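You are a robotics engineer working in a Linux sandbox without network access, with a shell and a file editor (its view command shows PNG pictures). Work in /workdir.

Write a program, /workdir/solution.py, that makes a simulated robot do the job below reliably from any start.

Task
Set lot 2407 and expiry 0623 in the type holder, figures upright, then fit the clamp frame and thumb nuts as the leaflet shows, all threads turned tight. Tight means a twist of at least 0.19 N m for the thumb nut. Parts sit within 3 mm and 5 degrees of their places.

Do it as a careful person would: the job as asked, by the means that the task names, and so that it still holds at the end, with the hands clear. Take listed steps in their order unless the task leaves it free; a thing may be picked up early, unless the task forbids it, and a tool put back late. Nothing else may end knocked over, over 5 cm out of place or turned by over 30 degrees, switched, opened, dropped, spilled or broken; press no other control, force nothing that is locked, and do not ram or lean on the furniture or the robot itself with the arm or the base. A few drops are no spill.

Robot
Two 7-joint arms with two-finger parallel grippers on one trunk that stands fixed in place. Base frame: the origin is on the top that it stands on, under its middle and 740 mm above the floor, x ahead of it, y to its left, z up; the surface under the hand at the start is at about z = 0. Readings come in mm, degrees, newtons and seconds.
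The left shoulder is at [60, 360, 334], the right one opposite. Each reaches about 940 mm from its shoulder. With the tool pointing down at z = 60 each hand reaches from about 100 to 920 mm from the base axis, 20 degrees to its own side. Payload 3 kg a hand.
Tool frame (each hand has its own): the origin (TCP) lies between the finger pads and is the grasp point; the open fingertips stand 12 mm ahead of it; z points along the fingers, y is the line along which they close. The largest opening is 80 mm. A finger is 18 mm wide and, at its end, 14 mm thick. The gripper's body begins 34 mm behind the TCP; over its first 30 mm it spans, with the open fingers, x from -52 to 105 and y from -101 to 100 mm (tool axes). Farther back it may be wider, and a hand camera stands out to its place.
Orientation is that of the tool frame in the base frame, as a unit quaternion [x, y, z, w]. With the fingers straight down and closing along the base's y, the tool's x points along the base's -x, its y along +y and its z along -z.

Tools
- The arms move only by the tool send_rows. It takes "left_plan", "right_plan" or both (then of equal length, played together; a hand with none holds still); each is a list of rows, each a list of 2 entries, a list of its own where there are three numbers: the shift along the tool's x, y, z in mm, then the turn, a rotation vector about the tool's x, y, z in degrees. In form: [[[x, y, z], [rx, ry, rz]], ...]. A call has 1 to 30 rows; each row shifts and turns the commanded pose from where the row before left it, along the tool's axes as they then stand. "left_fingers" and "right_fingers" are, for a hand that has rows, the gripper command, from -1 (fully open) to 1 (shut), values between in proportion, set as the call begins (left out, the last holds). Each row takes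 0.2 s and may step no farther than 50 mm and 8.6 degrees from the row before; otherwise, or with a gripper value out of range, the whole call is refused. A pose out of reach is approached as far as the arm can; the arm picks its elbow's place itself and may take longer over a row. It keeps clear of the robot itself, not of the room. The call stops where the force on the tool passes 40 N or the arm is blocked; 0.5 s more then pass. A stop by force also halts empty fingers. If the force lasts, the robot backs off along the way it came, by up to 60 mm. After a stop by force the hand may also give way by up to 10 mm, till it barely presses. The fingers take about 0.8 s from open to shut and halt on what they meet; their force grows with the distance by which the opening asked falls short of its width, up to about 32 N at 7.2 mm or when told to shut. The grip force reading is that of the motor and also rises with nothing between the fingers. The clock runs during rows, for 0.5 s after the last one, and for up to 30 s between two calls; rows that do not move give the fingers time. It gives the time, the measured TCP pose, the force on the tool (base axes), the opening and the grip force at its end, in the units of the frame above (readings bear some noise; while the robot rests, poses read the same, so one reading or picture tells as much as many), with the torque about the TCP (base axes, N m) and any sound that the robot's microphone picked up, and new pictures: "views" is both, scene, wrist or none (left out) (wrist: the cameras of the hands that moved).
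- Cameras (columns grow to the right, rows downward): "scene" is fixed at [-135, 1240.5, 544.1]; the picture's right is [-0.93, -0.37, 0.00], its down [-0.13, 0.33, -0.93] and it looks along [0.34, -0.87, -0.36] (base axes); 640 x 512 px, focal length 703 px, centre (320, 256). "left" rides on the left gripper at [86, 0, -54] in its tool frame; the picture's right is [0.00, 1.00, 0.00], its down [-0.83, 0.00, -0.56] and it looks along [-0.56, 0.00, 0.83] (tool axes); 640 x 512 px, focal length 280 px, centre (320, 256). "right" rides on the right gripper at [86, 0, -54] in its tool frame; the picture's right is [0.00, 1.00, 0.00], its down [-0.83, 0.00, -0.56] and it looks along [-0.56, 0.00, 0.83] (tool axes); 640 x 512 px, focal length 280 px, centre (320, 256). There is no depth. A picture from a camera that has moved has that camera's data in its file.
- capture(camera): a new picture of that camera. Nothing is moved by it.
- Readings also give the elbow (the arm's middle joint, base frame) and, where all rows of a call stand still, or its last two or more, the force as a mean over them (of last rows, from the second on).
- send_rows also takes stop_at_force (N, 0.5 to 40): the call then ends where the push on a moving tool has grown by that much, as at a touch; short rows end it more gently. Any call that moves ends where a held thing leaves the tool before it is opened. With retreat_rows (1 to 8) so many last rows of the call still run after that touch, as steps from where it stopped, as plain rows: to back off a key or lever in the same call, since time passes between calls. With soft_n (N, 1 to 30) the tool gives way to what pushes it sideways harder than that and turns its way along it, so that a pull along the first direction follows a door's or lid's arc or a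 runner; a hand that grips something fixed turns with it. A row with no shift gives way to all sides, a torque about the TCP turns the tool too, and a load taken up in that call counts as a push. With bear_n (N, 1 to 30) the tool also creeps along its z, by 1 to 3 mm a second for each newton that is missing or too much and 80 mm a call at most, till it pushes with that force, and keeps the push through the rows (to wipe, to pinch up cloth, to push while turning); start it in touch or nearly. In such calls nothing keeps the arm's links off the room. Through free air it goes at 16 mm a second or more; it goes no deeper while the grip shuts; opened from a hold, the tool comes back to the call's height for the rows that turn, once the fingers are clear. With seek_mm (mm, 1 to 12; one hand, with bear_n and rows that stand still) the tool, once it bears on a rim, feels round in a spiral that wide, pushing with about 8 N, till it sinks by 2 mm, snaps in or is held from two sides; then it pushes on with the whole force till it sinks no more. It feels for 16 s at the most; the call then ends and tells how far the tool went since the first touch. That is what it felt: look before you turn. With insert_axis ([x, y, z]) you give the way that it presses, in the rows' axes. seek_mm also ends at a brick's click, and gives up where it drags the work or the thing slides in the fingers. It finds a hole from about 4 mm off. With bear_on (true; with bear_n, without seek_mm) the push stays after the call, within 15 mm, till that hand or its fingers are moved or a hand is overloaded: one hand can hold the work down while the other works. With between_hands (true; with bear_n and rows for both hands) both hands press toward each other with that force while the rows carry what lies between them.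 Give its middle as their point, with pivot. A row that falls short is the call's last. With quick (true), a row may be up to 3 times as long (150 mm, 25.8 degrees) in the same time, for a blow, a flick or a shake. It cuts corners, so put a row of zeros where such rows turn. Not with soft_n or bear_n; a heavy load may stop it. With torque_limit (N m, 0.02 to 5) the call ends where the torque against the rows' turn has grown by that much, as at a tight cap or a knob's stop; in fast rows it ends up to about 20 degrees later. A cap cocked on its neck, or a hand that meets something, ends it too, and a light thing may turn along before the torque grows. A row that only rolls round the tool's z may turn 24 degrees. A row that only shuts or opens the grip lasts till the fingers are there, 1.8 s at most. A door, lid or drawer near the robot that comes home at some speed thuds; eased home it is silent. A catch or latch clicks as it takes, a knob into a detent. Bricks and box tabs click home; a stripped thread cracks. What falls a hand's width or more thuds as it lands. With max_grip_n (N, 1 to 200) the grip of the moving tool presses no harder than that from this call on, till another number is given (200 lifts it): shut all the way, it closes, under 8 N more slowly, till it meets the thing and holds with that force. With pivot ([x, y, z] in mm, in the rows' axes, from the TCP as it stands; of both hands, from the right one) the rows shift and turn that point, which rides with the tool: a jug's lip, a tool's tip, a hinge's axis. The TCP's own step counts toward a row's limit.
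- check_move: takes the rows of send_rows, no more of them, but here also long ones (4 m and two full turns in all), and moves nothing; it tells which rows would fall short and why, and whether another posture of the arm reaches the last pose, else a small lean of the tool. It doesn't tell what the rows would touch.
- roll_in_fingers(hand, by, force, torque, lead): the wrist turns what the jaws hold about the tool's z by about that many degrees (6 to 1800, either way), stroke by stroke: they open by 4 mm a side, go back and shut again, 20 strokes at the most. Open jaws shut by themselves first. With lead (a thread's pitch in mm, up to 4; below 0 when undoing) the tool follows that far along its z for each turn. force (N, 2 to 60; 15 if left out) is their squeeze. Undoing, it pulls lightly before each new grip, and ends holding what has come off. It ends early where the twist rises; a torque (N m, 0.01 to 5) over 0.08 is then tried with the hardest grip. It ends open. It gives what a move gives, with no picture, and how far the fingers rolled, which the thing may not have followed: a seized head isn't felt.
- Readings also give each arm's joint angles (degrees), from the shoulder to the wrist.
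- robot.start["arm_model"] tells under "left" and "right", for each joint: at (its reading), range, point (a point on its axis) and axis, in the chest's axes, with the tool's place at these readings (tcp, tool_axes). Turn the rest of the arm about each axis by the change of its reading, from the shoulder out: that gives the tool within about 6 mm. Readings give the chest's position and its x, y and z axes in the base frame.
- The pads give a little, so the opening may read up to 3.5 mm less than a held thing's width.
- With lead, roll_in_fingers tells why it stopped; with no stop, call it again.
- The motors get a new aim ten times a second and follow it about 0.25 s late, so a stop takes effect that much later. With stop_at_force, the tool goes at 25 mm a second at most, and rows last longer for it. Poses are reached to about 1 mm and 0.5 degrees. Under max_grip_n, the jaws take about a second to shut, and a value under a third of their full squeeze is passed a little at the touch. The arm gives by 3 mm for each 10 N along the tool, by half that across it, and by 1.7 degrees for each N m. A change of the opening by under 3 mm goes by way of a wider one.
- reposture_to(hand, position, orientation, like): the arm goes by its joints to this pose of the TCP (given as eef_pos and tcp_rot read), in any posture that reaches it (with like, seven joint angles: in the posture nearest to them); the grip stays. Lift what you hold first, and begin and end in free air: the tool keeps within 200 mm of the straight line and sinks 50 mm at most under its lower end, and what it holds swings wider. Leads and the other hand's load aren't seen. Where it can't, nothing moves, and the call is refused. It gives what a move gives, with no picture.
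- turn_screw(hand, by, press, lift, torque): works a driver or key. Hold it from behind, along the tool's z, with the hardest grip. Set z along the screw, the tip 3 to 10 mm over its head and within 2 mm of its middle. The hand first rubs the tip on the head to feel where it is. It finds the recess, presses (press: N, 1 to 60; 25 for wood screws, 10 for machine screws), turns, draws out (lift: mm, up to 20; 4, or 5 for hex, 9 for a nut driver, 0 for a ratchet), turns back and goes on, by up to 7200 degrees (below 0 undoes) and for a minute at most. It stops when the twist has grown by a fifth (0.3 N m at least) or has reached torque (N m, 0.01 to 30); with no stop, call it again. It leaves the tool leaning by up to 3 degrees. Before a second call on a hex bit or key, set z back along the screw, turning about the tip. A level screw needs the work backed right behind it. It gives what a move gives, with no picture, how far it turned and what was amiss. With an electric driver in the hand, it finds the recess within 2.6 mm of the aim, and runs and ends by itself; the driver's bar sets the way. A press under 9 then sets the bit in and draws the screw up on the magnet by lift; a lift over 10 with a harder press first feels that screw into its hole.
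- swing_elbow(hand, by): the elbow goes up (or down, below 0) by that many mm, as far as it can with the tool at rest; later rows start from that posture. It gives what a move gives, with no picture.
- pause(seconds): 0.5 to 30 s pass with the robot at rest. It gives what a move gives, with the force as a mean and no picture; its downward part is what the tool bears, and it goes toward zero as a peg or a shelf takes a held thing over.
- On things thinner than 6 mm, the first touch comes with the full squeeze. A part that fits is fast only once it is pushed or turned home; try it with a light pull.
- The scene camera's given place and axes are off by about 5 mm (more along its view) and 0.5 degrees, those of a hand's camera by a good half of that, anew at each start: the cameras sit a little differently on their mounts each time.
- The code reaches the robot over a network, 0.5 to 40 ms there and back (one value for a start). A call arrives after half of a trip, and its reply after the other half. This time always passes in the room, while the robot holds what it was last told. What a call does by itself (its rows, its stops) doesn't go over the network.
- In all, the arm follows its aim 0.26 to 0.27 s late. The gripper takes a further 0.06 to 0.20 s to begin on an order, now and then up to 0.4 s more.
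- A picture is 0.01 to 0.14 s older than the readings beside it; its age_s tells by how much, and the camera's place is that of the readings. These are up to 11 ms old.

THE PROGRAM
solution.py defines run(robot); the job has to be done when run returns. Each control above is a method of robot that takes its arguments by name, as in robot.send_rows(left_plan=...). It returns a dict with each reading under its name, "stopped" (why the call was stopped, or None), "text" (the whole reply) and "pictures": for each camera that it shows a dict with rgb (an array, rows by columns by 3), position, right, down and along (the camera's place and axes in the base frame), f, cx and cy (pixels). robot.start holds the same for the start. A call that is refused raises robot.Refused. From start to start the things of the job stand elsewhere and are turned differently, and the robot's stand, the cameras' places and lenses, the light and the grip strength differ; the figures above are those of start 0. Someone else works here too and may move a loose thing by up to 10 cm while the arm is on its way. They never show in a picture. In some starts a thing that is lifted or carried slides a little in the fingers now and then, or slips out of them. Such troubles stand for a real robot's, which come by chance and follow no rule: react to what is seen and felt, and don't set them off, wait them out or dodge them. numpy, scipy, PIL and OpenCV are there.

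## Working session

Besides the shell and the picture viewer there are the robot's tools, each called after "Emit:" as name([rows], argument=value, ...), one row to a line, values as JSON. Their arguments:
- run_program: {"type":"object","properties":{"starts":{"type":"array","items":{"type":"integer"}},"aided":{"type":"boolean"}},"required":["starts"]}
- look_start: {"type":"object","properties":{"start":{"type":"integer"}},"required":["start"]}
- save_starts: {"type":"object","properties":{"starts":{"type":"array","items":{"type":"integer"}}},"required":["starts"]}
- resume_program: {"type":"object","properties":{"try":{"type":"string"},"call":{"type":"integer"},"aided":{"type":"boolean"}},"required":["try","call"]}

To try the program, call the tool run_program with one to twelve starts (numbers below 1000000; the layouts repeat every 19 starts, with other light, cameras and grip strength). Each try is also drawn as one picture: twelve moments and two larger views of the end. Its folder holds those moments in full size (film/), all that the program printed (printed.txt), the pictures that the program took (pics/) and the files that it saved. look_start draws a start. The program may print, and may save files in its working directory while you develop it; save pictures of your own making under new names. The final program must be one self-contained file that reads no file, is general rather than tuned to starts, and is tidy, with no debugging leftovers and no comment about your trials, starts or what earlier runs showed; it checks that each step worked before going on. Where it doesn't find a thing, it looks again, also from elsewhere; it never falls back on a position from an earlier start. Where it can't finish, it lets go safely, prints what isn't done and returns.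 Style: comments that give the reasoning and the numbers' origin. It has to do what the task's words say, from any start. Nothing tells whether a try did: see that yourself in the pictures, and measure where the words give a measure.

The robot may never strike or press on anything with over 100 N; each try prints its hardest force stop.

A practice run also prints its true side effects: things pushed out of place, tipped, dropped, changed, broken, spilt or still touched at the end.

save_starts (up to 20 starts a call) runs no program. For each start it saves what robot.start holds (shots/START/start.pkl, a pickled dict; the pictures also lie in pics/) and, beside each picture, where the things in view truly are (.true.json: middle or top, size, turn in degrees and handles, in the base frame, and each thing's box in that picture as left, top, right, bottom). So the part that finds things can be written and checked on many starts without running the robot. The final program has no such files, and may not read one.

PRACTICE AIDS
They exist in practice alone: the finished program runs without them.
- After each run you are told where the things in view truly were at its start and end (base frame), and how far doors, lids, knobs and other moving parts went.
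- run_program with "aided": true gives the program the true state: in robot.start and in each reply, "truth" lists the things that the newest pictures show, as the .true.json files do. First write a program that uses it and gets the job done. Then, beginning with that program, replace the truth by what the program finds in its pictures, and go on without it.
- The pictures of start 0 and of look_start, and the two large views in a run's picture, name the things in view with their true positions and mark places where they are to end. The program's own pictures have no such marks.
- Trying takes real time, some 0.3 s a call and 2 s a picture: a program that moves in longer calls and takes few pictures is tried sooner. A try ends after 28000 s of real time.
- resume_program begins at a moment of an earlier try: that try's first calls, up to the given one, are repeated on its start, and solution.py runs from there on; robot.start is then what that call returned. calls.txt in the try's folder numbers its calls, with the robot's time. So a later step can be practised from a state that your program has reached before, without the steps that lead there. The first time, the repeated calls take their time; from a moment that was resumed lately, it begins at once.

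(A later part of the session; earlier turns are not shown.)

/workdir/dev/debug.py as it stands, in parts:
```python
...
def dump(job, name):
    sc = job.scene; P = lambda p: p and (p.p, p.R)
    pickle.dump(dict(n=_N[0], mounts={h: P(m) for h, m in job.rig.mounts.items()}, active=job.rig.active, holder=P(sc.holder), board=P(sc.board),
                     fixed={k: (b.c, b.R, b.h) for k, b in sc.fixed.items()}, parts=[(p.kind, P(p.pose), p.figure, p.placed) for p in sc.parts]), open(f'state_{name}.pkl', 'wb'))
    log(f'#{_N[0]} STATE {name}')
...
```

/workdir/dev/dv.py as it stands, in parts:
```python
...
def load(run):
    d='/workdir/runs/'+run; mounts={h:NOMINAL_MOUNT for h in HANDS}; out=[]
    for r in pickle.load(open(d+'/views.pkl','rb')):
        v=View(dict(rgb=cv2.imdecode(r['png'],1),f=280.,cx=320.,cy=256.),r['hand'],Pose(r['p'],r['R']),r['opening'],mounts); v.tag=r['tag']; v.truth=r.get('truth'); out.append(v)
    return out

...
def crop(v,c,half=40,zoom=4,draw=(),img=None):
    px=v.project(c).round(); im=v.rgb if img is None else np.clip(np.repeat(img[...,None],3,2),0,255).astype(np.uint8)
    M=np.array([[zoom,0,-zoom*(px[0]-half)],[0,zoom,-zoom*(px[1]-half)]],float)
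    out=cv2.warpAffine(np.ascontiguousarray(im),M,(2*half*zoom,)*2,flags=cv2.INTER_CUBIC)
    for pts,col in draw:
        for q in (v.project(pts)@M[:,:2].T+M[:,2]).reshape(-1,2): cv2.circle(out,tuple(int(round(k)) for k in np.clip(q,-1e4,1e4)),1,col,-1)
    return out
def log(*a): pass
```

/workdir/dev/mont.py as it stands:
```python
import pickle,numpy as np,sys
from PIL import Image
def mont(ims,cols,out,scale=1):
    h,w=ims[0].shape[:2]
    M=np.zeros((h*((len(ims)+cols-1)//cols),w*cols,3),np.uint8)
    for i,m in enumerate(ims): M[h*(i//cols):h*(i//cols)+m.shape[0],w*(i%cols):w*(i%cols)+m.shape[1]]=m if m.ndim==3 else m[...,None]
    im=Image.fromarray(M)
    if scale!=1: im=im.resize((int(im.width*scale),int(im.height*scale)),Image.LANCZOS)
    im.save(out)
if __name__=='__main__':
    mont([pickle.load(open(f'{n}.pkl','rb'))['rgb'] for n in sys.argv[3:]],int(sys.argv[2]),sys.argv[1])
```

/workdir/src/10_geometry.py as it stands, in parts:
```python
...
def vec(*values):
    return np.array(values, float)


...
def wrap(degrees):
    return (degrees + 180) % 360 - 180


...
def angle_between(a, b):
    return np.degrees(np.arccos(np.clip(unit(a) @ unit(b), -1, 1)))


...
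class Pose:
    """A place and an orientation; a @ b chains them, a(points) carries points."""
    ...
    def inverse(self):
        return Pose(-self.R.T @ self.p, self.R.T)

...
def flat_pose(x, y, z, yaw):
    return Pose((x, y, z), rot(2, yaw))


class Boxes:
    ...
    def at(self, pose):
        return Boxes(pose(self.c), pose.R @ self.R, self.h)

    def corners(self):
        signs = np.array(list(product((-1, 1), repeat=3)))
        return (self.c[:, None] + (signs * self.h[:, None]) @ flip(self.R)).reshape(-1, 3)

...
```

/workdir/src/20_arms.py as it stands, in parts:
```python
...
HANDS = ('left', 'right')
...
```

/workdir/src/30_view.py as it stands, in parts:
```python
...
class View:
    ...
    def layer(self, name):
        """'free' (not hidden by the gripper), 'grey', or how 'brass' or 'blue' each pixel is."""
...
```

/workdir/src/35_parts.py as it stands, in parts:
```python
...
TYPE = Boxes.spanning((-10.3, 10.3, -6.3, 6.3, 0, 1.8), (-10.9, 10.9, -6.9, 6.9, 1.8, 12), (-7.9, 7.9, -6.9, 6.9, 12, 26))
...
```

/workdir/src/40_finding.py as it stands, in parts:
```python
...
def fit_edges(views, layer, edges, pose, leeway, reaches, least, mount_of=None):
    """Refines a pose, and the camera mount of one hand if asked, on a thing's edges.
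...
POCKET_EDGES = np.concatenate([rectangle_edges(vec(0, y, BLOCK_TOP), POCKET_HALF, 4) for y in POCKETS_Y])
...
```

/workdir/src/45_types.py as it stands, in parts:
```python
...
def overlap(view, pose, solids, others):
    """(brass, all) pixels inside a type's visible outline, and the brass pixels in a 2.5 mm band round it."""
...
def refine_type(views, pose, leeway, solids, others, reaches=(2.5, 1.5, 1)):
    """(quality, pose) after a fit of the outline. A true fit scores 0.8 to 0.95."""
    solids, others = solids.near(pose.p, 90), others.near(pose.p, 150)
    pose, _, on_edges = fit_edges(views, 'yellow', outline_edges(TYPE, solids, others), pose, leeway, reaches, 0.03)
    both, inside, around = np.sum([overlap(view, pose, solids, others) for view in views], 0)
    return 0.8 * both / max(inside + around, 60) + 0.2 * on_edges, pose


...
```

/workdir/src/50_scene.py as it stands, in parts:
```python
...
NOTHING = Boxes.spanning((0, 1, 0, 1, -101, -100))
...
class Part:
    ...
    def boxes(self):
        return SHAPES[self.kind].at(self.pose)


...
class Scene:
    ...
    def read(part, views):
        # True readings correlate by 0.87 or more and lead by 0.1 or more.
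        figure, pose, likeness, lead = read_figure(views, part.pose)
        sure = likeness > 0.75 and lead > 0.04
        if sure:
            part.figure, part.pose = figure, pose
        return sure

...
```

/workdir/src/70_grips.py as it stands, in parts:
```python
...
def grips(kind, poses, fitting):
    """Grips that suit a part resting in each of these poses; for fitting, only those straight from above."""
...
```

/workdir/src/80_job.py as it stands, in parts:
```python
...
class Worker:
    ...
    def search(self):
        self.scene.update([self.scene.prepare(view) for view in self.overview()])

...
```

Emit:
run_program(starts=[1,2,0,13], aided=true)

```text
start 1: the program ran to its end; ended at 358 s after 157 calls; force stops 0; side effects: none; picture: runs/018_start1/film.png
truly, at the start (base frame, mm): figure two type middle [305.0, -134.0, 14.0], turned -25.0 degrees; figure four type middle [269.0, 295.0, 14.0], turned 26.0 degrees; figure zero type middle [467.0, 305.0, 14.0], turned -146.0 degrees; figure seven type middle [456.0, -66.0, 14.0], turned 83.0 degrees; figure zero type middle [467.0, 186.0, 14.0], turned -168.0 degrees; figure six type middle [322.0, -30.0, 14.0], turned 10.0 degrees; figure two type middle [401.0, -36.0, 14.0], turned 144.0 degrees; figure three type middle [369.0, -168.0, 14.0], turned 25.0 degrees; blue clamp frame middle [423.0, -334.0, 18.0], turned -85.0 degrees; thumb nut middle [235.0, -270.0, 9.0], turned -27.0 degrees; thumb nut middle [193.0, -185.0, 9.0], turned -150.0 degrees; code leaflet middle [606.0, -64.0, 133.0], turned -94.0 degrees; figure one type middle [390.0, 241.0, 22.0], turned -90.0 degrees; type board middle [365.0, 225.0, 7.0], turned -90.0 degrees; figure eight type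 middle [340.0, 145.0, 22.0], turned -90.0 degrees; figure five type middle [340.0, 241.0, 22.0], turned -90.0 degrees
truly, at the end (base frame, mm): figure two type middle [315.0, -139.0, 7.0], turned 155.0 degrees; figure four type middle [269.0, 295.0, 14.0], turned 26.0 degrees; figure zero type middle [467.0, 305.0, 14.0], turned -146.0 degrees; figure seven type middle [456.0, -66.0, 14.0], turned 83.0 degrees; figure zero type middle [467.0, 186.0, 14.0], turned -168.0 degrees; figure six type middle [322.0, -30.0, 14.0], turned 10.0 degrees; figure two type middle [365.0, 50.0, 10.0], turned 135.0 degrees; figure three type middle [369.0, -168.0, 14.0], turned 25.0 degrees; blue clamp frame middle [423.0, -334.0, 18.0], turned -85.0 degrees; thumb nut middle [235.0, -270.0, 9.0], turned -27.0 degrees; thumb nut middle [193.0, -185.0, 9.0], turned -150.0 degrees
figure 2 in pocket 1: the type does not go into its place
figure 2 in pocket 1: the type does not go into its place
figure 2 in pocket 1: stopped (left hand): the held thing left the tool; the commanded pose is now the measured one
figure 2 in pocket 1: the type is not where it was
figure 2 in pocket 1: there is no way to take hold of the type
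figure 2 in pocket 1: there is no way to take hold of the type
figure 2 in pocket 1: there is no way to take hold of the type
figure 2 in pocket 1: there is no way to take hold of the type
figure 2 in pocket 1: there is no way to take hold of the type
figure 2 in pocket 1: there is no way to take hold of the type
undone ['figure 2 in pocket 1', 'figure 4 in pocket 2', 'figure 0 in pocket 3', 'figure 7 in pocket 4', 'figure 0 in pocket 5', 'figure 6 in pocket 6', 'figure 2 in pocket 7', 'figure 3 in pocket 8', 'proofreading the code', 'the clamp frame', 'the thumb nut at the LOT end', 'the thumb nut at the EXP end']

start 2: the program ran to its end; ended at 376 s after 159 calls; force stops 0; side effects: none; picture: runs/018_start2/film.png
truly, at the start (base frame, mm): figure two type middle [312.0, 81.0, 7.0], turned -7.0 degrees; figure four type middle [98.0, 175.0, 14.0], turned 151.0 degrees; figure zero type middle [461.0, -28.0, 14.0], turned -112.0 degrees; figure seven type middle [366.0, -12.0, 14.0], turned -101.0 degrees; figure zero type middle [188.0, 274.0, 14.0], turned -94.0 degrees; figure six type middle [251.0, 360.0, 14.0], turned 168.0 degrees; figure two type middle [410.0, 76.0, 14.0], turned -51.0 degrees; figure three type middle [170.0, 143.0, 14.0], turned 42.0 degrees; blue clamp frame middle [436.0, -322.0, 18.0], turned -106.0 degrees; thumb nut middle [399.0, -116.0, 9.0], turned 126.0 degrees; thumb nut middle [314.0, -317.0, 9.0], turned 145.0 degrees; figure one type middle [390.0, 241.0, 22.0], turned -90.0 degrees; code leaflet middle [616.0, -72.0, 133.0], turned -90.0 degrees; figure eight type middle [340.0, 145.0, 22.0], turned -90.0 degrees; type board middle [365.0, 225.0, 7.0], turned -90.0 degrees; figure five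 type middle [340.0, 241.0, 22.0], turned -90.0 degrees
truly, at the end (base frame, mm): figure two type middle [312.0, 81.0, 7.0], turned -7.0 degrees; figure four type middle [98.0, 175.0, 14.0], turned 151.0 degrees; figure zero type middle [461.0, -28.0, 14.0], turned -112.0 degrees; figure seven type middle [366.0, -12.0, 14.0], turned -101.0 degrees; figure zero type middle [188.0, 274.0, 14.0], turned -94.0 degrees; figure six type middle [251.0, 360.0, 14.0], turned 168.0 degrees; figure two type middle [416.0, 68.0, 7.0], turned -49.0 degrees; figure three type middle [170.0, 143.0, 14.0], turned 42.0 degrees; blue clamp frame middle [436.0, -322.0, 18.0], turned -106.0 degrees; thumb nut middle [399.0, -116.0, 9.0], turned 126.0 degrees; thumb nut middle [314.0, -317.0, 9.0], turned 145.0 degrees
figure 2 in pocket 1: the type does not go into its place
figure 2 in pocket 1: the fingers did not close on the type as they should
figure 2 in pocket 1: the type is not where it was
figure 2 in pocket 1: the type is not where it was
figure 2 in pocket 1: the type is not where it was
figure 2 in pocket 1: the type is not where it was
figure 2 in pocket 1: the type is not where it was
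figure 2 in pocket 1: the type is not where it was
figure 2 in pocket 1: the type is not where it was
figure 2 in pocket 1: the type is not where it was
undone ['figure 2 in pocket 1', 'figure 4 in pocket 2', 'figure 0 in pocket 3', 'figure 7 in pocket 4', 'figure 0 in pocket 5', 'figure 6 in pocket 6', 'figure 2 in pocket 7', 'figure 3 in pocket 8', 'proofreading the code', 'the clamp frame', 'the thumb nut at the LOT end', 'the thumb nut at the EXP end']

start 0: the program ran to its end; ended at 446 s after 180 calls; force stops 0; side effects: none; picture: runs/018_start0/film.png
truly, at the start (base frame, mm): figure two type middle [386.0, 184.0, 14.0], turned -125.0 degrees; figure four type middle [227.0, 213.0, 22.0], turned -2.0 degrees; figure zero type middle [400.0, 280.0, 14.0], turned -17.0 degrees; figure seven type middle [170.0, 505.0, 14.0], turned 48.0 degrees; figure zero type middle [223.0, 257.0, 22.0], turned 46.0 degrees; figure six type middle [365.0, 111.0, 14.0], turned -60.0 degrees; figure two type middle [329.0, 43.0, 14.0], turned 81.0 degrees; figure three type middle [453.0, 389.0, 14.0], turned 172.0 degrees; blue clamp frame middle [445.0, -112.0, 18.0], turned -100.0 degrees; thumb nut middle [269.0, -35.0, 9.0], turned -95.0 degrees; code leaflet middle [588.0, 257.0, 133.0], turned -90.0 degrees; figure one type middle [390.0, 441.0, 22.0], turned -90.0 degrees; figure eight type middle [340.0, 345.0, 22.0], turned -90.0 degrees; figure five type middle [340.0, 441.0, 22.0], turned -90.0 degrees; type board middle [365.0, 425.0, 7.0], turned -90.0 degrees; frame rest middle [445.0, -112.0, 7.0], turned -100.0 degrees
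truly, at the end (base frame, mm): figure two type middle [339.0, 218.0, 10.0], turned -1.0 degrees; figure four type middle [227.0, 213.0, 22.0], turned -2.0 degrees; figure zero type middle [400.0, 280.0, 14.0], turned -17.0 degrees; figure seven type middle [170.0, 505.0, 14.0], turned 48.0 degrees; figure zero type middle [223.0, 257.0, 22.0], turned 46.0 degrees; figure six type middle [365.0, 111.0, 14.0], turned -60.0 degrees; figure two type middle [355.0, 30.0, 7.0], turned -179.0 degrees; figure three type middle [453.0, 389.0, 14.0], turned 172.0 degrees; blue clamp frame middle [445.0, -112.0, 18.0], turned -100.0 degrees; thumb nut middle [220.0, -104.0, 9.0], turned -9.0 degrees; thumb nut middle [269.0, -35.0, 9.0], turned -95.0 degrees
figure 2 in pocket 1: the type is not where it was
figure 2 in pocket 1: the type does not go into its place
figure 2 in pocket 1: the type does not go into its place
figure 2 in pocket 1: stopped in row 3 (right hand): the held thing left the tool; the commanded pose is now the measured one
undone ['figure 2 in pocket 1', 'figure 4 in pocket 2', 'figure 0 in pocket 3', 'figure 7 in pocket 4', 'figure 0 in pocket 5', 'figure 6 in pocket 6', 'figure 2 in pocket 7', 'figure 3 in pocket 8', 'proofreading the code', 'the clamp frame', 'the thumb nut at the LOT end', 'the thumb nut at the EXP end']

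start 13: the program ran to its end; ended at 383 s after 148 calls; force stops 0; side effects: none; picture: runs/018_start13/film.png
truly, at the start (base frame, mm): figure two type middle [383.0, 156.0, 14.0], turned -108.0 degrees; figure four type middle [350.0, 15.0, 14.0], turned 97.0 degrees; figure zero type middle [457.0, 281.0, 14.0], turned -34.0 degrees; figure seven type middle [187.0, 323.0, 14.0], turned -140.0 degrees; figure zero type middle [168.0, 191.0, 10.0], turned 41.0 degrees; figure six type middle [217.0, 269.0, 7.0], turned 64.0 degrees; figure two type middle [323.0, -112.0, 14.0], turned 98.0 degrees; figure three type middle [323.0, 119.0, 14.0], turned -52.0 degrees; blue clamp frame middle [327.0, -293.0, 18.0], turned -95.0 degrees; thumb nut middle [301.0, 10.0, 9.0], turned -79.0 degrees; thumb nut middle [69.0, -110.0, 9.0], turned -179.0 degrees; code leaflet middle [545.0, 0.0, 133.0], turned -94.0 degrees; figure one type middle [340.0, 291.0, 22.0], turned -90.0 degrees; type board middle [315.0, 275.0, 7.0], turned -90.0 degrees; figure eight type middle [290.0, 195.0, 22.0], turned -90.0 degrees; figure five type middle [290.0, 291.0, 22.0], turned -90.0 degrees
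truly, at the end (base frame, mm): figure two type middle [210.0, 73.0, 34.0], turned -89.0 degrees; figure four type middle [351.0, 5.0, 7.0], turned -84.0 degrees; figure zero type middle [457.0, 281.0, 14.0], turned -34.0 degrees; figure seven type middle [187.0, 323.0, 14.0], turned -140.0 degrees; figure zero type middle [168.0, 191.0, 10.0], turned 41.0 degrees; figure six type middle [217.0, 269.0, 7.0], turned 64.0 degrees; figure two type middle [323.0, -112.0, 14.0], turned 98.0 degrees; figure three type middle [323.0, 119.0, 14.0], turned -52.0 degrees; blue clamp frame middle [327.0, -293.0, 18.0], turned -95.0 degrees; thumb nut middle [301.0, 10.0, 9.0], turned -79.0 degrees; thumb nut middle [69.0, -110.0, 9.0], turned -179.0 degrees
figure 4 in pocket 2: the type does not go into its place
figure 4 in pocket 2: there is no way to take hold of the type
figure 4 in pocket 2: there is no way to take hold of the type
figure 4 in pocket 2: there is no way to take hold of the type
figure 4 in pocket 2: there is no way to take hold of the type
figure 4 in pocket 2: there is no way to take hold of the type
figure 4 in pocket 2: there is no way to take hold of the type
figure 4 in pocket 2: there is no way to take hold of the type
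figure 4 in pocket 2: there is no way to take hold of the type
figure 4 in pocket 2: there is no way to take hold of the type
undone ['figure 4 in pocket 2', 'figure 0 in pocket 3', 'figure 7 in pocket 4', 'figure 0 in pocket 5', 'figure 6 in pocket 6', 'figure 2 in pocket 7', 'figure 3 in pocket 8', 'proofreading the code', 'the clamp frame', 'the thumb nut at the LOT end', 'the thumb nut at the EXP end']
```

```bash
cd /workdir && for d in runs/018_*; do echo "#### $d"; cat $d/printed.txt | head -30; grep -A12 Traceback $d/log.txt; done
```

```text
#### runs/018_start0
figure 2 in pocket 1: the type is not where it was
figure 2 in pocket 1: the type does not go into its place
figure 2 in pocket 1: the type does not go into its place
figure 2 in pocket 1: stopped in row 3 (right hand): the held thing left the tool; the commanded pose is now the measured one
undone ['figure 2 in pocket 1', 'figure 4 in pocket 2', 'figure 0 in pocket 3', 'figure 7 in pocket 4', 'figure 0 in pocket 5', 'figure 6 in pocket 6', 'figure 2 in pocket 7', 'figure 3 in pocket 8', 'proofreading the code', 'the clamp frame', 'the thumb nut at the LOT end', 'the thumb nut at the EXP end']
#### runs/018_start1
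figure 2 in pocket 1: the type does not go into its place
figure 2 in pocket 1: the type does not go into its place
figure 2 in pocket 1: stopped (left hand): the held thing left the tool; the commanded pose is now the measured one
figure 2 in pocket 1: the type is not where it was
figure 2 in pocket 1: there is no way to take hold of the type
figure 2 in pocket 1: there is no way to take hold of the type
figure 2 in pocket 1: there is no way to take hold of the type
figure 2 in pocket 1: there is no way to take hold of the type
figure 2 in pocket 1: there is no way to take hold of the type
figure 2 in pocket 1: there is no way to take hold of the type
undone ['figure 2 in pocket 1', 'figure 4 in pocket 2', 'figure 0 in pocket 3', 'figure 7 in pocket 4', 'figure 0 in pocket 5', 'figure 6 in pocket 6', 'figure 2 in pocket 7', 'figure 3 in pocket 8', 'proofreading the code', 'the clamp frame', 'the thumb nut at the LOT end', 'the thumb nut at the EXP end']
#### runs/018_start13
figure 4 in pocket 2: the type does not go into its place
figure 4 in pocket 2: there is no way to take hold of the type
figure 4 in pocket 2: there is no way to take hold of the type
figure 4 in pocket 2: there is no way to take hold of the type
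figure 4 in pocket 2: there is no way to take hold of the type
figure 4 in pocket 2: there is no way to take hold of the type
figure 4 in pocket 2: there is no way to take hold of the type
figure 4 in pocket 2: there is no way to take hold of the type
figure 4 in pocket 2: there is no way to take hold of the type
figure 4 in pocket 2: there is no way to take hold of the type
undone ['figure 4 in pocket 2', 'figure 0 in pocket 3', 'figure 7 in pocket 4', 'figure 0 in pocket 5', 'figure 6 in pocket 6', 'figure 2 in pocket 7', 'figure 3 in pocket 8', 'proofreading the code', 'the clamp frame', 'the thumb nut at the LOT end', 'the thumb nut at the EXP end']
#### runs/018_start2
figure 2 in pocket 1: the type does not go into its place
figure 2 in pocket 1: the fingers did not close on the type as they should
figure 2 in pocket 1: the type is not where it was
figure 2 in pocket 1: the type is not where it was
figure 2 in pocket 1: the type is not where it was
figure 2 in pocket 1: the type is not where it was
figure 2 in pocket 1: the type is not where it was
figure 2 in pocket 1: the type is not where it was
figure 2 in pocket 1: the type is not where it was
figure 2 in pocket 1: the type is not where it was
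undone ['figure 2 in pocket 1', 'figure 4 in pocket 2', 'figure 0 in pocket 3', 'figure 7 in pocket 4', 'figure 0 in pocket 5', 'figure 6 in pocket 6', 'figure 2 in pocket 7', 'figure 3 in pocket 8', 'proofreading the code', 'the clamp frame', 'the thumb nut at the LOT end', 'the thumb nut at the EXP end']
```

```bash
cd /workdir && cut -c1-250 runs/018_start1/log.txt | grep -v "photo" | sed -n 1,95p; grep -a "seek_mm" runs/018_start1/log.txt | head -2 | cut -c150-600
```

```text
== withdrawing the hands
== finding the type holder
calibrated right [259.89 -49.85   0.  ] -0.06 1.0
calibrated left [260.05 -50.06   0.  ] -0.07 0.93
PARTS [259.97 -49.95   0.  ] -0.06521321394313898 
  type 8 [340.88 144.87  21.  ] [-0. -0.  1.] 
  type 5 [340.76 240.67  21.  ] [ 0. -0.  1.] 
  type 1 [390.78 240.33  21.  ] [ 0. -0.  1.] 
  frame None [ 422.99 -334.76   18.  ] [-0. -0.  1.] 
  type 2 [ 305.13 -134.43   13.  ] [-0. -0.  1.] 
  type 6 [322.8 -29.7  13. ] [-0. -0.  1.] 
  type 2 [400.87 -35.48  13.  ] [ 0. -0.  1.] 
  type 3 [ 368.7  -167.71   13.  ] [-0. -0.  1.] 
  type 7 [456.9  -66.68  13.  ] [-0.  0.  1.] 
  type 0 [467.42 185.61  13.  ] [-0. -0.  1.] 
  type 0 [468.74 304.9   13.  ] [-0. -0.  1.] 
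  type 4 [270.19 295.43  13.  ] [-0. -0.  1.] 
  nut None [ 234.57 -269.82   12.  ] [0. 0. 1.] 
  nut None [ 192.59 -185.39   12.  ] [ 0. -0.  1.]
== figure 2 in pocket 1
fit plans [(np.float64(0.8), 'left', array([ 305., -134.,   13.])), (np.float64(0.7), 'left', array([401., -35.,  13.]))]
confirm type 2 0.89 [-0.59 -0.01 -0.  ] -2.2
gripped 15.5 38.3 [ 0.15 -0.33  0.  ]
in hand [np.float64(0.8), np.float64(0.9)] [8.3  0.05 3.17] [ -0.07 -34.53  -0.04] 15.5
   offset [ 0.29  0.44 15.11]
   offset [0.49 3.64 9.91]
#49 t116.7 send_rows {'bear_n': 8, 'seek_mm': 2.5} p [259.5  13.   51.7] F [ 1.6 -0.5  1.1] T [-0.01  0.01 -0.01] gap 15.5 | the left tool went since the first touch: [-0.9, 0.0, 0.1] stopped in row 6 (left hand): it sank and bears again, or is held 
   offset [-0.28  3.5   9.95]
#50 t121.8 send_rows {'bear_n': 8, 'seek_mm': 4.5} p [260.4  13.5  52. ] F [-1.5 -1.1  1.7] T [0.02 0.   0.01] gap 15.5 | the left tool went since the first touch: [0.9, 0.3, 0.3] stopped in row 6 (left hand): it sank and bears again, or is held from
   offset [ 0.43  3.84 10.15]
in hand [np.float64(0.91), np.float64(0.91)] [-0.43 -0.06  0.37] [ 0.02  0.19 -0.03] 15.5
   offset [ 0.57 -0.31 15.11]
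   offset [0.65 2.82 8.67]
#57 t136.2 send_rows {'bear_n': 8, 'seek_mm': 2.5} p [259.3  12.4  51.1] F [ 1.  -0.8  0.4] T [ 0.01 -0.02  0.01] gap 15.5 | the left tool went since the first touch: [-1.0, -0.2, 0.0] stopped in row 6 (left hand): it sank and bears again, or is held
   offset [-0.52  2.75  8.76]
#58 t141.3 send_rows {'bear_n': 8, 'seek_mm': 4.5} p [260.5  13.5  51.8] F [-1.8 -0.4  1.6] T [-0.01  0.01  0.01] gap 15.5 | the left tool went since the first touch: [1.0, 1.0, 0.7] stopped in row 6 (left hand): it sank and bears again, or is held f
   offset [0.42 3.72 9.37]
TROUBLE the type does not go into its place
in hand [np.float64(0.89), np.float64(0.89)] [-1.06  0.26  0.83] [ 0.1  -0.59  0.  ] 15.5
#64 t151.9 send_rows {'stop_at_force': 3} p [390.2 -27.8  23.7] F [-0.2 -0.4  0.9] T [ 0.01  0.02 -0.01] gap 15.5 | stopped in row 9 (left hand): the force on the tool changed by as much as was asked; the commanded pose now lies on the row's line, as
   offset [ 0.33 -0.15  0.18]
confirm type 2 0.81 [-2.57  2.03  0.  ] -0.8
confirm type 2 0.87 [-0.35 -1.35  0.  ] -1.5
confirm type 6 0.78 [-0.22 -0.11  0.  ] -0.3
confirm type 3 0.92 [-1.13  0.49 -0.  ] 1.1
confirm type 7 0.83 [-1.45  0.37  0.  ] 0.4
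confirm type 0 0.88 [-0.86  1.1   0.  ] -2.3
confirm nut None 0.73 [-1.11 -2.77  0.  ] -0.0
confirm type 2 0.68 [-2.64  1.15  0.  ] 0.5
== figure 2 in pocket 1
fit plans [(np.float64(0.8), 'left', array([ 305., -136.,   13.]))]
confirm type 2 0.91 [0.7  1.69 0.  ] 0.4
gripped 15.2 38.6 [ 0.77 -0.67  0.4 ]
in hand [np.float64(0.82), np.float64(0.88)] [8.23 0.12 3.27] [ -0.09 -34.69   0.04] 15.2
   offset [ 0.51  0.27 15.08]
   offset [0.29 3.63 9.65]
#85 t196.6 send_rows {'bear_n': 8, 'seek_mm': 2.5} p [259.4  14.3  51.9] F [ 0.5 -0.2  0.2] T [-0.01 -0.05  0.02] gap 15.2 | the left tool went since the first touch: [-0.9, 0.2, 0.2] stopped in row 6 (left hand): it sank and bears again, or is held 
   offset [-0.34  4.09 10.04]
#86 t201.8 send_rows {'bear_n': 8, 'seek_mm': 4.5} p [260.3  14.9  52.4] F [-1.2 -1.1  0.5] T [-0.02 -0.01 -0.01] gap 15.2 | the left tool went since the first touch: [0.9, 0.6, 0.5] stopped in row 6 (left hand): it sank and bears again, or is held f
   offset [ 0.39  4.47 10.42]
in hand [np.float64(0.91), np.float64(0.91)] [ 0.18 -0.06 -0.07] [-0.03 -0.23 -0.03] 15.2
   offset [-0.13  0.99 16.59]
   offset [ 0.    4.06 10.27]
#93 t216.4 send_rows {'bear_n': 8, 'seek_mm': 2.5} p [259.3  13.4  51.1] F [0.8 0.  0.6] T [-0.02 -0.01 -0.01] gap 15.2 | the left tool went since the first touch: [-0.5, -1.1, -0.6] stopped in row 6 (left hand): it sank and bears again, or is held f
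   offset [-0.55  3.26  9.43]
#94 t224.2 send_rows {'bear_n': 8, 'seek_mm': 4.5} p [259.4  12.1  50.3] F [ 1.9 -0.9  0.4] T [ 0.    0.   -0.02] gap 15.2 | the left tool went since the first touch: [0.1, -1.1, -0.8] stopped in row 6 (left hand): it sank and bears again, or is held
   offset [-0.54  1.95  8.62]
TROUBLE the type does not go into its place
in hand [np.float64(0.91), np.float64(0.91)] [-0.04  0.04 -0.01] [-0.23  0.05 -0.16] 15.2
#100 t233.3 send_rows {'stop_at_force': 3} p [ 316.8 -140.2   23.6] F [ 0.3 -0.1  0. ] T [-0.01  0.04  0.  ] gap 15.2 | stopped in row 8 (left hand): the force on the tool changed by as much as was asked; the commanded pose now lies on the row's line
   offset [-0.84 -0.5   1.89]
confirm type 2 0.55 [ 0.73 -1.35  0.  ] 0.3
TROUBLE in recovery: the type is not as it was put down
confirm type 6 0.84 [-0.72 -0.38  0.  ] 2.5
confirm type 3 0.84 [ 0.47 -0.71  0.  ] -0.0
confirm type 7 0.87 [-0.41 -0.45 -0.  ] 1.4
confirm nut None 0.31 [0.49 1.73 0.  ] -0.0
confirm nut None 0.52 [0.44 0.2  0.  ] -0.0
confirm type None 0.79 [-0.07 -0.2   0.  ] 0.8
confirm type 2 0.62 [ 1.66 -2.03 -0.  ] 0.3
== figure 2 in pocket 1
move plan type None [392.27 -30.22   6.9 ] [-0.8  0.6  0. ] (np.float64(6.8), 'left', 16.0, array([400.  , -42.3 ,   1.31]), [18, 60])
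confirm type None 0.89 [ 0.96 -0.16  0.  ] -1.6
gripped 15.3 37.7 [-0.32 -0.67  0.9 ]
#118 t268.2 reposture_to {'hand': 'left', 'position': [330.8330487499849, 111.44225184628843, 135.9179155245282], 'orientation': [-0.2749224903081173, 0.9519720156696625, -0.06399164189228233, -0.11862535762876794], 'like': [7.022192526026841, -6.496
TROUBLE stopped (left hand): the held thing left the tool; the commanded pose is now the measured one
confirm type 6 0.78 [0.4  0.43 0.  ] 0.3
confirm type 3 0.88 [ 2.02 -2.78  0.  ] 1.3
confirm type 7 0.92 [ 0.04  0.09 -0.  ] 0.9
confirm type 4 0.86 [-1.16 -0.79 -0.  ] 0.6
confirm type None 0.94 [ 0.72 -1.59 -0.  ] -0.4
== figure 2 in pocket 1
move plan type None [ 314.99 -141.03    6.9 ] [ 0.91 -0.41  0.  ] (np.float64(6.3), 'left', 16.0, array([ 267.34, -343.65,    1.31]), [18, 60])
confirm type None 0.67 [-1.18  1.63  0.  ] 0.6
TROUBLE the type is not where it was
 the first touch: [-0.9, 0.0, 0.1] stopped in row 6 (left hand): it sank and bears again, or is held from two sides; C=M
e first touch: [0.9, 0.3, 0.3] stopped in row 6 (left hand): it sank and bears again, or is held from two sides; C=M
```

```bash
cd /workdir/dev && grep -a -n "photo\|in hand" ../runs/018_start1/log.txt | sed -n 14,22p && cat >> dv.py <<'EOF'
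def calibrated(run):
    """views of a full run, with mounts refitted from its first views"""
    V=load(run); f=f'/tmp/cal2_{run}.pkl'
    import re
    text=open(f'/workdir/runs/{run}/log.txt').read()
    m=re.search(r'PARTS \[(.*?)\] (\S+)',text); H=flat_pose(*map(float,m[1].split()),float(m[2]))
    n=len(re.findall(r' photo ',text[:m.start()]))
    if not os.path.exists(f):
        d={}
        for hand in HANDS:
            _,mm,q=fit_edges([v for v in V[:n] if v.hand==hand],'grey',lambda v,p:POCKET_EDGES,H,vec(10,10,.01,.01,.01,3),(7,5,3,1.5,1,1),0.02,hand); d[hand]=(mm.p,mm.R)
        pickle.dump(d,open(f,'wb'))
    for h,m in pickle.load(open(f,'rb')).items(): V[0].mounts[h]=Pose(*m)
    return V,H,n
def wire(boxes,n=12):
    c=boxes.corners().reshape(-1,8,3); t=np.linspace(0,1,n)[:,None]
    return np.concatenate([b[i]+t*(b[i^k]-b[i]) for b in c for i in range(8) for k in (1,2,4) if i<i^k])
EOF
python - <<'EOF'
from dv import *
V,H,n=calibrated('018_start1'); print(n)
v=V[n+1]; print([t for t in v.truth if abs(t['centre'][2])>50 and 'type' in t['name']], v.tool.p, v.tool.yaw)
g=grips('type',[Pose((0,0,0))],True); print([k.tool.p for k in g])
ins=g[0].tool.inverse(); ims=[crop(v,v.tool.p,60,5), crop(v,v.tool.p,60,5,img=v.layer('brass')*150+v.layer('free')*100)]
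for slide, swivel, reaches in ((2, 4, (3, 2, 1, 0.7)), (5, 15, (8, 6, 4, 3, 2, 1, 0.7))):
    leeway = np.concatenate([abs(v.tool.R) @ vec(slide, 0.3, slide), abs(v.tool.R) @ vec(0.5, swivel, 0.5)])
    q,p=refine_type([v],v.tool@ins,leeway,NOTHING,NOTHING,reaches); print(q,(v.tool.inverse()@p).p, overlap(v,p,NOTHING,NOTHING))
    ims.append(crop(v,v.tool.p,60,5,[(wire(TYPE.at(p)),(255,0,0))]))
mont(ims,2,'/tmp/v/a.png')
EOF
```

```text
17:#36 photo 13 left t68.0
36:#39 photo 14 left t91.4
39:#45 photo 15 left t105.2
40:in hand [np.float64(0.8), np.float64(0.9)] [8.3  0.05 3.17] [ -0.07 -34.53  -0.04] 15.5
47:#53 photo 16 left t125.0
48:in hand [np.float64(0.91), np.float64(0.91)] [-0.43 -0.06  0.37] [ 0.02  0.19 -0.03] 15.5
56:#61 photo 17 left t146.9
57:in hand [np.float64(0.89), np.float64(0.89)] [-1.06  0.26  0.83] [ 0.1  -0.59  0.  ] 15.5
60:#67 photo 18 left t155.9
14
[{'name': 'figure two type', 'centre': [290.0, 23.0, 86.0], 'size': [14.0, 22.0, 28.0], 'yaw': -90.0, 'tilt': 0, 'foot_top_z': [72.0, 99.0]}] [289.9  22.   97.5] 89.83786138229313
[array([-0. , -1. , 25.5]), array([-0. , -1. , 25.5])]
0.7997788833609729 [ 0.75  0.03 25.63] (np.int64(3014), np.int64(3442), np.int64(176))
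0.8216142092203214 [ 1.39  0.06 24.5 ] (np.int64(3033), np.int64(3461), np.int64(166))
```

View /tmp/v/a.png

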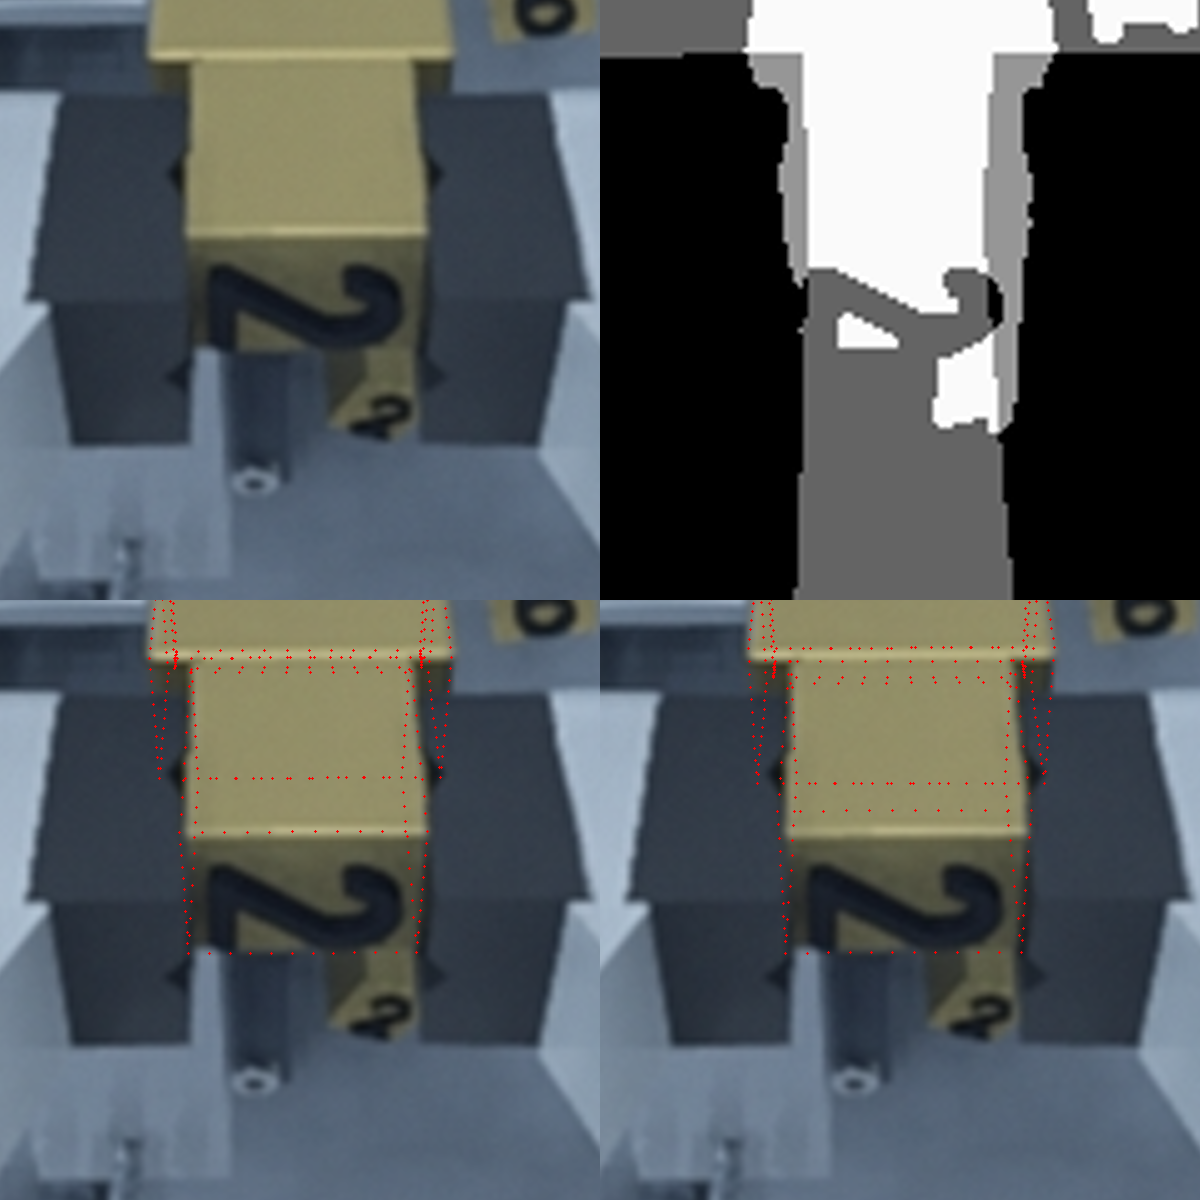

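```bash
cd /workdir/dev && python - <<'EOF'
from dv import *
for run in ['013_start1','018_start1','018_start2','018_start0','018_start13']:
    for i,v in enumerate(load(run)):
        for t in v.truth or []:
            if 'figure' in t['name'] and norm(vec(*t['centre'])-v.tool.p)<30 and v.opening<25:
                print(run,i,t['name'],v.tool.inverse()(t['centre']),'tilt',t['tilt'],'tool tilt',round(angle_between(v.tool.R[:,2],-Z)),'yaw',round(wrap(t['yaw']-v.tool.yaw)),t['size'],v.opening)
EOF
cd ..; for r in 2 0 13; do echo "### $r"; cut -c1-200 runs/018_start$r/log.txt | grep -a -v "photo\|offset\|seek_mm\|^confirm type [^N]" | sed -n '4,$p' | awk '/PARTS/{p=1} /== figure/{p=0} !p' | head -34; done
```

```text
013_start1 1 figure two type [-0.18 -0.05 11.8 ] tilt 1 tool tilt 0 yaw -180 [14.0, 22.0, 28.0] 15.2
013_start1 4 figure four type [-0.74 -0.1  14.7 ] tilt 0 tool tilt 0 yaw 0 [14.0, 22.0, 28.0] 15.6
013_start1 7 figure zero type [-1.22  0.11 11.5 ] tilt 0 tool tilt 0 yaw 0 [14.0, 22.0, 28.0] 15.3
013_start1 10 figure seven type [-0.34 -0.39  3.7 ] tilt 0 tool tilt 0 yaw -90 [14.0, 22.0, 28.0] 13.6
013_start1 13 figure seven type [-1.34  0.12 13.61] tilt 1 tool tilt 0 yaw 0 [14.0, 22.0, 28.0] 15.3
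013_start1 16 figure zero type [ 2.95 -0.04 12.49] tilt 0 tool tilt 0 yaw 1 [14.0, 22.0, 28.0] 15.4
013_start1 19 figure six type [-0.9  -0.14 11.6 ] tilt 0 tool tilt 0 yaw 0 [14.0, 22.0, 28.0] 15.5
013_start1 22 figure two type [-0.2   0.33 12.7 ] tilt 0 tool tilt 0 yaw 180 [14.0, 22.0, 28.0] 15.4
013_start1 25 figure three type [-1.2   0.49 12.3 ] tilt 0 tool tilt 0 yaw 0 [14.0, 22.0, 28.0] 15.5
018_start1 15 figure two type [ 1.02  0.08 11.5 ] tilt 0 tool tilt 0 yaw -180 [14.0, 22.0, 28.0] 15.5
018_start1 16 figure two type [ 1.3   0.51 11.34] tilt 35 tool tilt 35 yaw 180 [14.0, 22.0, 28.0] 15.5
018_start1 17 figure two type [ 1.2  -0.25 11.23] tilt 35 tool tilt 34 yaw -180 [14.0, 22.0, 28.0] 15.5
018_start1 22 figure two type [ 0.2  0.1 10.8] tilt 0 tool tilt 0 yaw -180 [14.0, 22.0, 28.0] 15.2
018_start1 23 figure two type [ 0.36  0.33 11.07] tilt 35 tool tilt 35 yaw -180 [14.0, 22.0, 28.0] 15.2
018_start1 24 figure two type [ 1.14  0.02 11.28] tilt 35 tool tilt 35 yaw -180 [14.0, 22.0, 28.0] 15.2
018_start2 15 figure two type [ 0.87 -0.2  12.2 ] tilt 0 tool tilt 0 yaw 180 [14.0, 22.0, 28.0] 15.0
018_start2 16 figure two type [ 1.02  0.09 12.34] tilt 34 tool tilt 34 yaw -180 [14.0, 22.0, 28.0] 15.0
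018_start2 17 figure two type [ 1.23  0.21 11.84] tilt 34 tool tilt 33 yaw 180 [14.0, 22.0, 28.0] 15.0
018_start0 18 figure two type [-0.4  -0.27 11.7 ] tilt 0 tool tilt 0 yaw 0 [14.0, 22.0, 28.0] 15.6
018_start0 19 figure two type [-1.63 -0.04 13.06] tilt 23 tool tilt 27 yaw 0 [14.0, 22.0, 28.0] 15.3
018_start0 20 figure two type [-2.17  0.02 12.79] tilt 28 tool tilt 32 yaw 0 [14.0, 22.0, 28.0] 15.3
018_start0 25 figure two type [ 1.62 -0.02 11.6 ] tilt 0 tool tilt 0 yaw -180 [14.0, 22.0, 28.0] 15.7
018_start0 26 figure two type [ 1.38 -0.18 11.9 ] tilt 24 tool tilt 27 yaw -180 [14.0, 22.0, 28.0] 15.7
018_start0 27 figure two type [ 1.41  0.5  12.27] tilt 34 tool tilt 37 yaw -180 [14.0, 22.0, 28.0] 15.7
018_start0 32 figure two type [9.6  0.48 6.  ] tilt 90 tool tilt 0 yaw -45 [14.0, 22.0, 28.0] 15.6
018_start0 36 figure two type [ 9.45 -0.07  5.75] tilt 90 tool tilt 6 yaw 24 [14.0, 22.0, 28.0] 15.6
018_start13 15 figure two type [ 1.23 -0.5  11.6 ] tilt 0 tool tilt 0 yaw -180 [14.0, 22.0, 28.0] 15.4
018_start13 18 figure four type [-1.35 -0.29 12.01] tilt 0 tool tilt 0 yaw 0 [14.0, 22.0, 28.0] 15.4
018_start13 19 figure four type [-0.98  0.01 11.77] tilt 26 tool tilt 26 yaw 0 [14.0, 22.0, 28.0] 15.4
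018_start13 20 figure four type [-1.62 -0.12 12.27] tilt 26 tool tilt 27 yaw 0 [14.0, 22.0, 28.0] 15.4
### 2
calibrated left [259.96 -49.94  -0.  ] 0.02 0.92
== figure 2 in pocket 1
fit plans [(np.float64(0.8), 'left', array([410.,  76.,  13.]))]
gripped 15.0 33.9 [-0.85 -0.58 -0.6 ]
in hand [np.float64(0.84), np.float64(0.89)] [6.82 0.09 3.39] [  0.12 -33.58   0.  ] 15.0
in hand [np.float64(0.88), np.float64(0.88)] [ 0.26 -0.02 -0.15] [-0.04 -0.02  0.04] 15.0
TROUBLE the type does not go into its place
in hand [np.float64(0.9), np.float64(0.9)] [-0.33  0.04  0.21] [-0.03 -0.12 -0.05] 15.0
#64 t148.1 send_rows {'stop_at_force': 3} p [417.3  66.1  24.2] F [ 0.2 -0.7  0.5] T [0.02 0.02 0.  ] gap 15.0 | stopped in row 8 (left hand): the force on the tool changed by as much as was asked; th
TROUBLE in recovery: the type is not as it was put down
confirm type None 0.84 [-0.05 -0.37 -0.  ] 0.8
confirm nut None 0.75 [ 0.31  0.3  -0.  ] -0.0
== figure 2 in pocket 1
fit plans [(np.float64(0.7), 'left', array([412.,  73.,  13.]))]
gripped 20.7 33.7 [-0.34 -0.01 -0.1 ]
TROUBLE the fingers did not close on the type as they should
confirm type None 0.85 [-0.61  0.09 -0.  ] -0.1
confirm nut None 0.79 [-0.62  0.27 -0.  ] -0.0
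== figure 2 in pocket 1
move plan type None [310.41  80.9    6.9 ] [ 0.98 -0.19 -0.  ] (np.float64(5.2), 'left', 16.0, array([248.65, 222.66,   1.31]), [24, 54])
confirm type None 0.64 [-0.52  0.48  0.  ] -1.4
TROUBLE the type is not where it was
confirm nut None 0.75 [ 0.37 -0.51 -0.  ] 0.0
confirm type None 0.92 [ 0.09 -0.12  0.  ] 0.1
== figure 2 in pocket 1
move plan type None [415.68  68.31   6.9 ] [ 0.64 -0.77 -0.  ] (np.float64(7.6), 'left', 16.0, array([397.3 , -60.  ,   1.31]), [18, 60])
confirm type None 0.66 [-0.49  0.72  0.  ] -0.7
TROUBLE the type is not where it was
confirm nut None 0.75 [-0.18  0.83 -0.  ] 0.0
confirm type None 0.85 [-0.54 -0.5   0.  ] 1.4
== figure 2 in pocket 1
move plan type None [310.73  80.96   6.9 ] [ 0.98 -0.19 -0.  ] (np.float64(5.3), 'left', 16.0, array([248.65, 222.66,   1.31]), [24, 54])
confirm type None 0.67 [0.19 0.29 0.  ] -0.4
TROUBLE the type is not where it was
### 0
calibrated left [260.04 150.     0.  ] -0.04 0.98
== figure 2 in pocket 1
fit plans [(np.float64(1.4), 'right', array([329.,  43.,  13.]))]
TROUBLE the type is not where it was
confirm frame None 0.77 [-0.18 -1.23 -0.  ] 0.1
confirm type None 0.38 [ 0.26 -2.87 -0.  ] -1.5
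confirm nut None 0.7 [-0.4  -0.22  0.  ] -0.0
confirm nut None 0.67 [-0.26 -0.37  0.  ] 0.0
== figure 2 in pocket 1
fit plans [(np.float64(0.9), 'right', array([386., 184.,  13.])), (np.float64(0.8), 'right', array([317., -30.,  13.]))]
gripped 15.6 32.4 [-0.3   0.07  0.3 ]
in hand [np.float64(0.82), np.float64(0.91)] [ 3.14 -0.27  4.46] [  0.07 -26.78  -0.09] 15.6
in hand [np.float64(0.91), np.float64(0.92)] [1.62 0.25 0.75] [ 0.17 -5.15  0.01] 15.3
TROUBLE the type does not go into its place
in hand [np.float64(0.94), np.float64(0.89)] [ 0.48 -0.06 -0.85] [-0.32 -0.06 -0.11] 15.3
#74 t191.7 send_rows {'stop_at_force': 3} p [391.7 192.2  26.7] F [-0.6  0.7  0.2] T [ 0.01 -0.02  0.01] gap 15.3 | stopped in row 8 (right hand): the force on the tool changed by as much as was asked
TROUBLE in recovery: the type is not as it was put down
confirm nut None 0.59 [-0.   -0.03  0.  ] 0.0
confirm nut None 0.77 [-0.97 -0.72  0.  ] 0.0
== figure 2 in pocket 1
fit plans [(np.float64(0.9), 'right', array([317., -31.,  13.]))]
gripped 15.7 32.4 [-0.28  0.22 -0.1 ]
in hand [np.float64(0.8), np.float64(0.9)] [ 7.44 -0.23  1.24] [ -0.2  -27.03  -0.01] 15.7
in hand [np.float64(0.87), np.float64(0.88)] [-0.03 -0.05  2.7 ] [-0.07 -9.48  0.01] 15.7
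TROUBLE the type does not go into its place
in hand [np.float64(0.88), np.float64(0.88)] [-0.87  0.15  0.56] [-0.03 -0.34 -0.01] 15.7
#114 t299.1 send_rows {'stop_at_force': 3} p [319.5 -17.5  26.4] F [ 1.2 -2.3  0.8] T [0.08 0.09 0.08] gap 15.7 | stopped in row 6 (right hand): the force on the tool changed by as much as was asked; 
TROUBLE in recovery: the type is not as it was put down
confirm frame None 0.75 [-0.42  1.48 -0.  ] -0.1
confirm nut None 0.74 [ 0.57  0.3  -0.  ] -0.0
confirm nut None 0.69 [1.28 0.79 0.  ] -0.0
confirm type None 0.85 [0.19 1.48 0.  ] -1.8
confirm type None 0.16 [-0.83  2.14  0.  ] 0.6
== figure 2 in pocket 1
### 13
calibrated left [210.01   0.12   0.  ] -0.13 0.83
== figure 2 in pocket 1
fit plans [(np.float64(1.5), 'left', array([ 324., -112.,   13.])), (np.float64(1.4), 'left', array([383., 156.,  13.]))]
gripped 15.4 40.2 [-0.05  0.23 -0.2 ]
in hand [np.float64(0.83), np.float64(0.85)] [ 2.42  0.06 -1.15] [-0.03 -6.57  0.06] 15.4
sits type 2 0.93 [-0.3   0.05  0.54] [0.02 0.05 0.01] 0.5
== figure 4 in pocket 2
fit plans [(np.float64(1.3), 'left', array([351.,  15.,  13.]))]
gripped 15.4 40.0 [-0.12  0.63 -0.2 ]
in hand [np.float64(0.83), np.float64(0.93)] [4.27 0.08 2.89] [  0.09 -26.2    0.05] 15.4
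in hand [np.float64(0.95), np.float64(0.95)] [ 1.49  0.2  -0.95] [ 0.24 -0.47 -0.1 ] 15.4
TROUBLE the type does not go into its place
in hand [np.float64(0.91), np.float64(0.93)] [ 1.45 -0.13  1.3 ] [ 0.37 -7.86  0.24] 15.4
#82 t200.4 send_rows {'stop_at_force': 3} p [351.4   4.   25.4] F [-0.3 -0.5  0.4] T [ 0.01 -0.03  0.01] gap 15.4 | stopped in row 8 (left hand): the force on the tool changed by as much as was asked;
TROUBLE in recovery: the type is not as it was put down
confirm type None 0.9 [-1.41  0.76  0.  ] -0.6
confirm nut None 0.7 [-0.4   0.25  0.  ] 0.0
== figure 4 in pocket 2
move plan type None [167.72 191.25  10.45] [-0.64  0.74 -0.21] None
TROUBLE there is no way to take hold of the type
confirm type None 0.9 [ 1.01 -0.71  0.  ] 0.6
confirm type None 0.83 [-0.75 -0.08  0.  ] 0.4
confirm nut None 0.74 [-0.63  0.09 -0.  ] -0.0
confirm type None 0.96 [ 0.4  -0.49 -0.  ] -0.3
== figure 4 in pocket 2
move plan type None [168.62 190.44  10.45] [-0.65  0.73 -0.21] None
TROUBLE there is no way to take hold of the type
confirm type None 0.89 [-0.13  0.06  0.  ] 0.0
confirm type None 0.86 [-0.21  0.18  0.  ] 0.2
confirm nut None 0.72 [ 0.1  -0.08  0.  ] -0.0
confirm type None 0.93 [-0.14 -0.27 -0.  ] 1.2
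== figure 4 in pocket 2
move plan type None [168.48 190.49  10.45] [-0.65  0.73 -0.21] None
TROUBLE there is no way to take hold of the type
```

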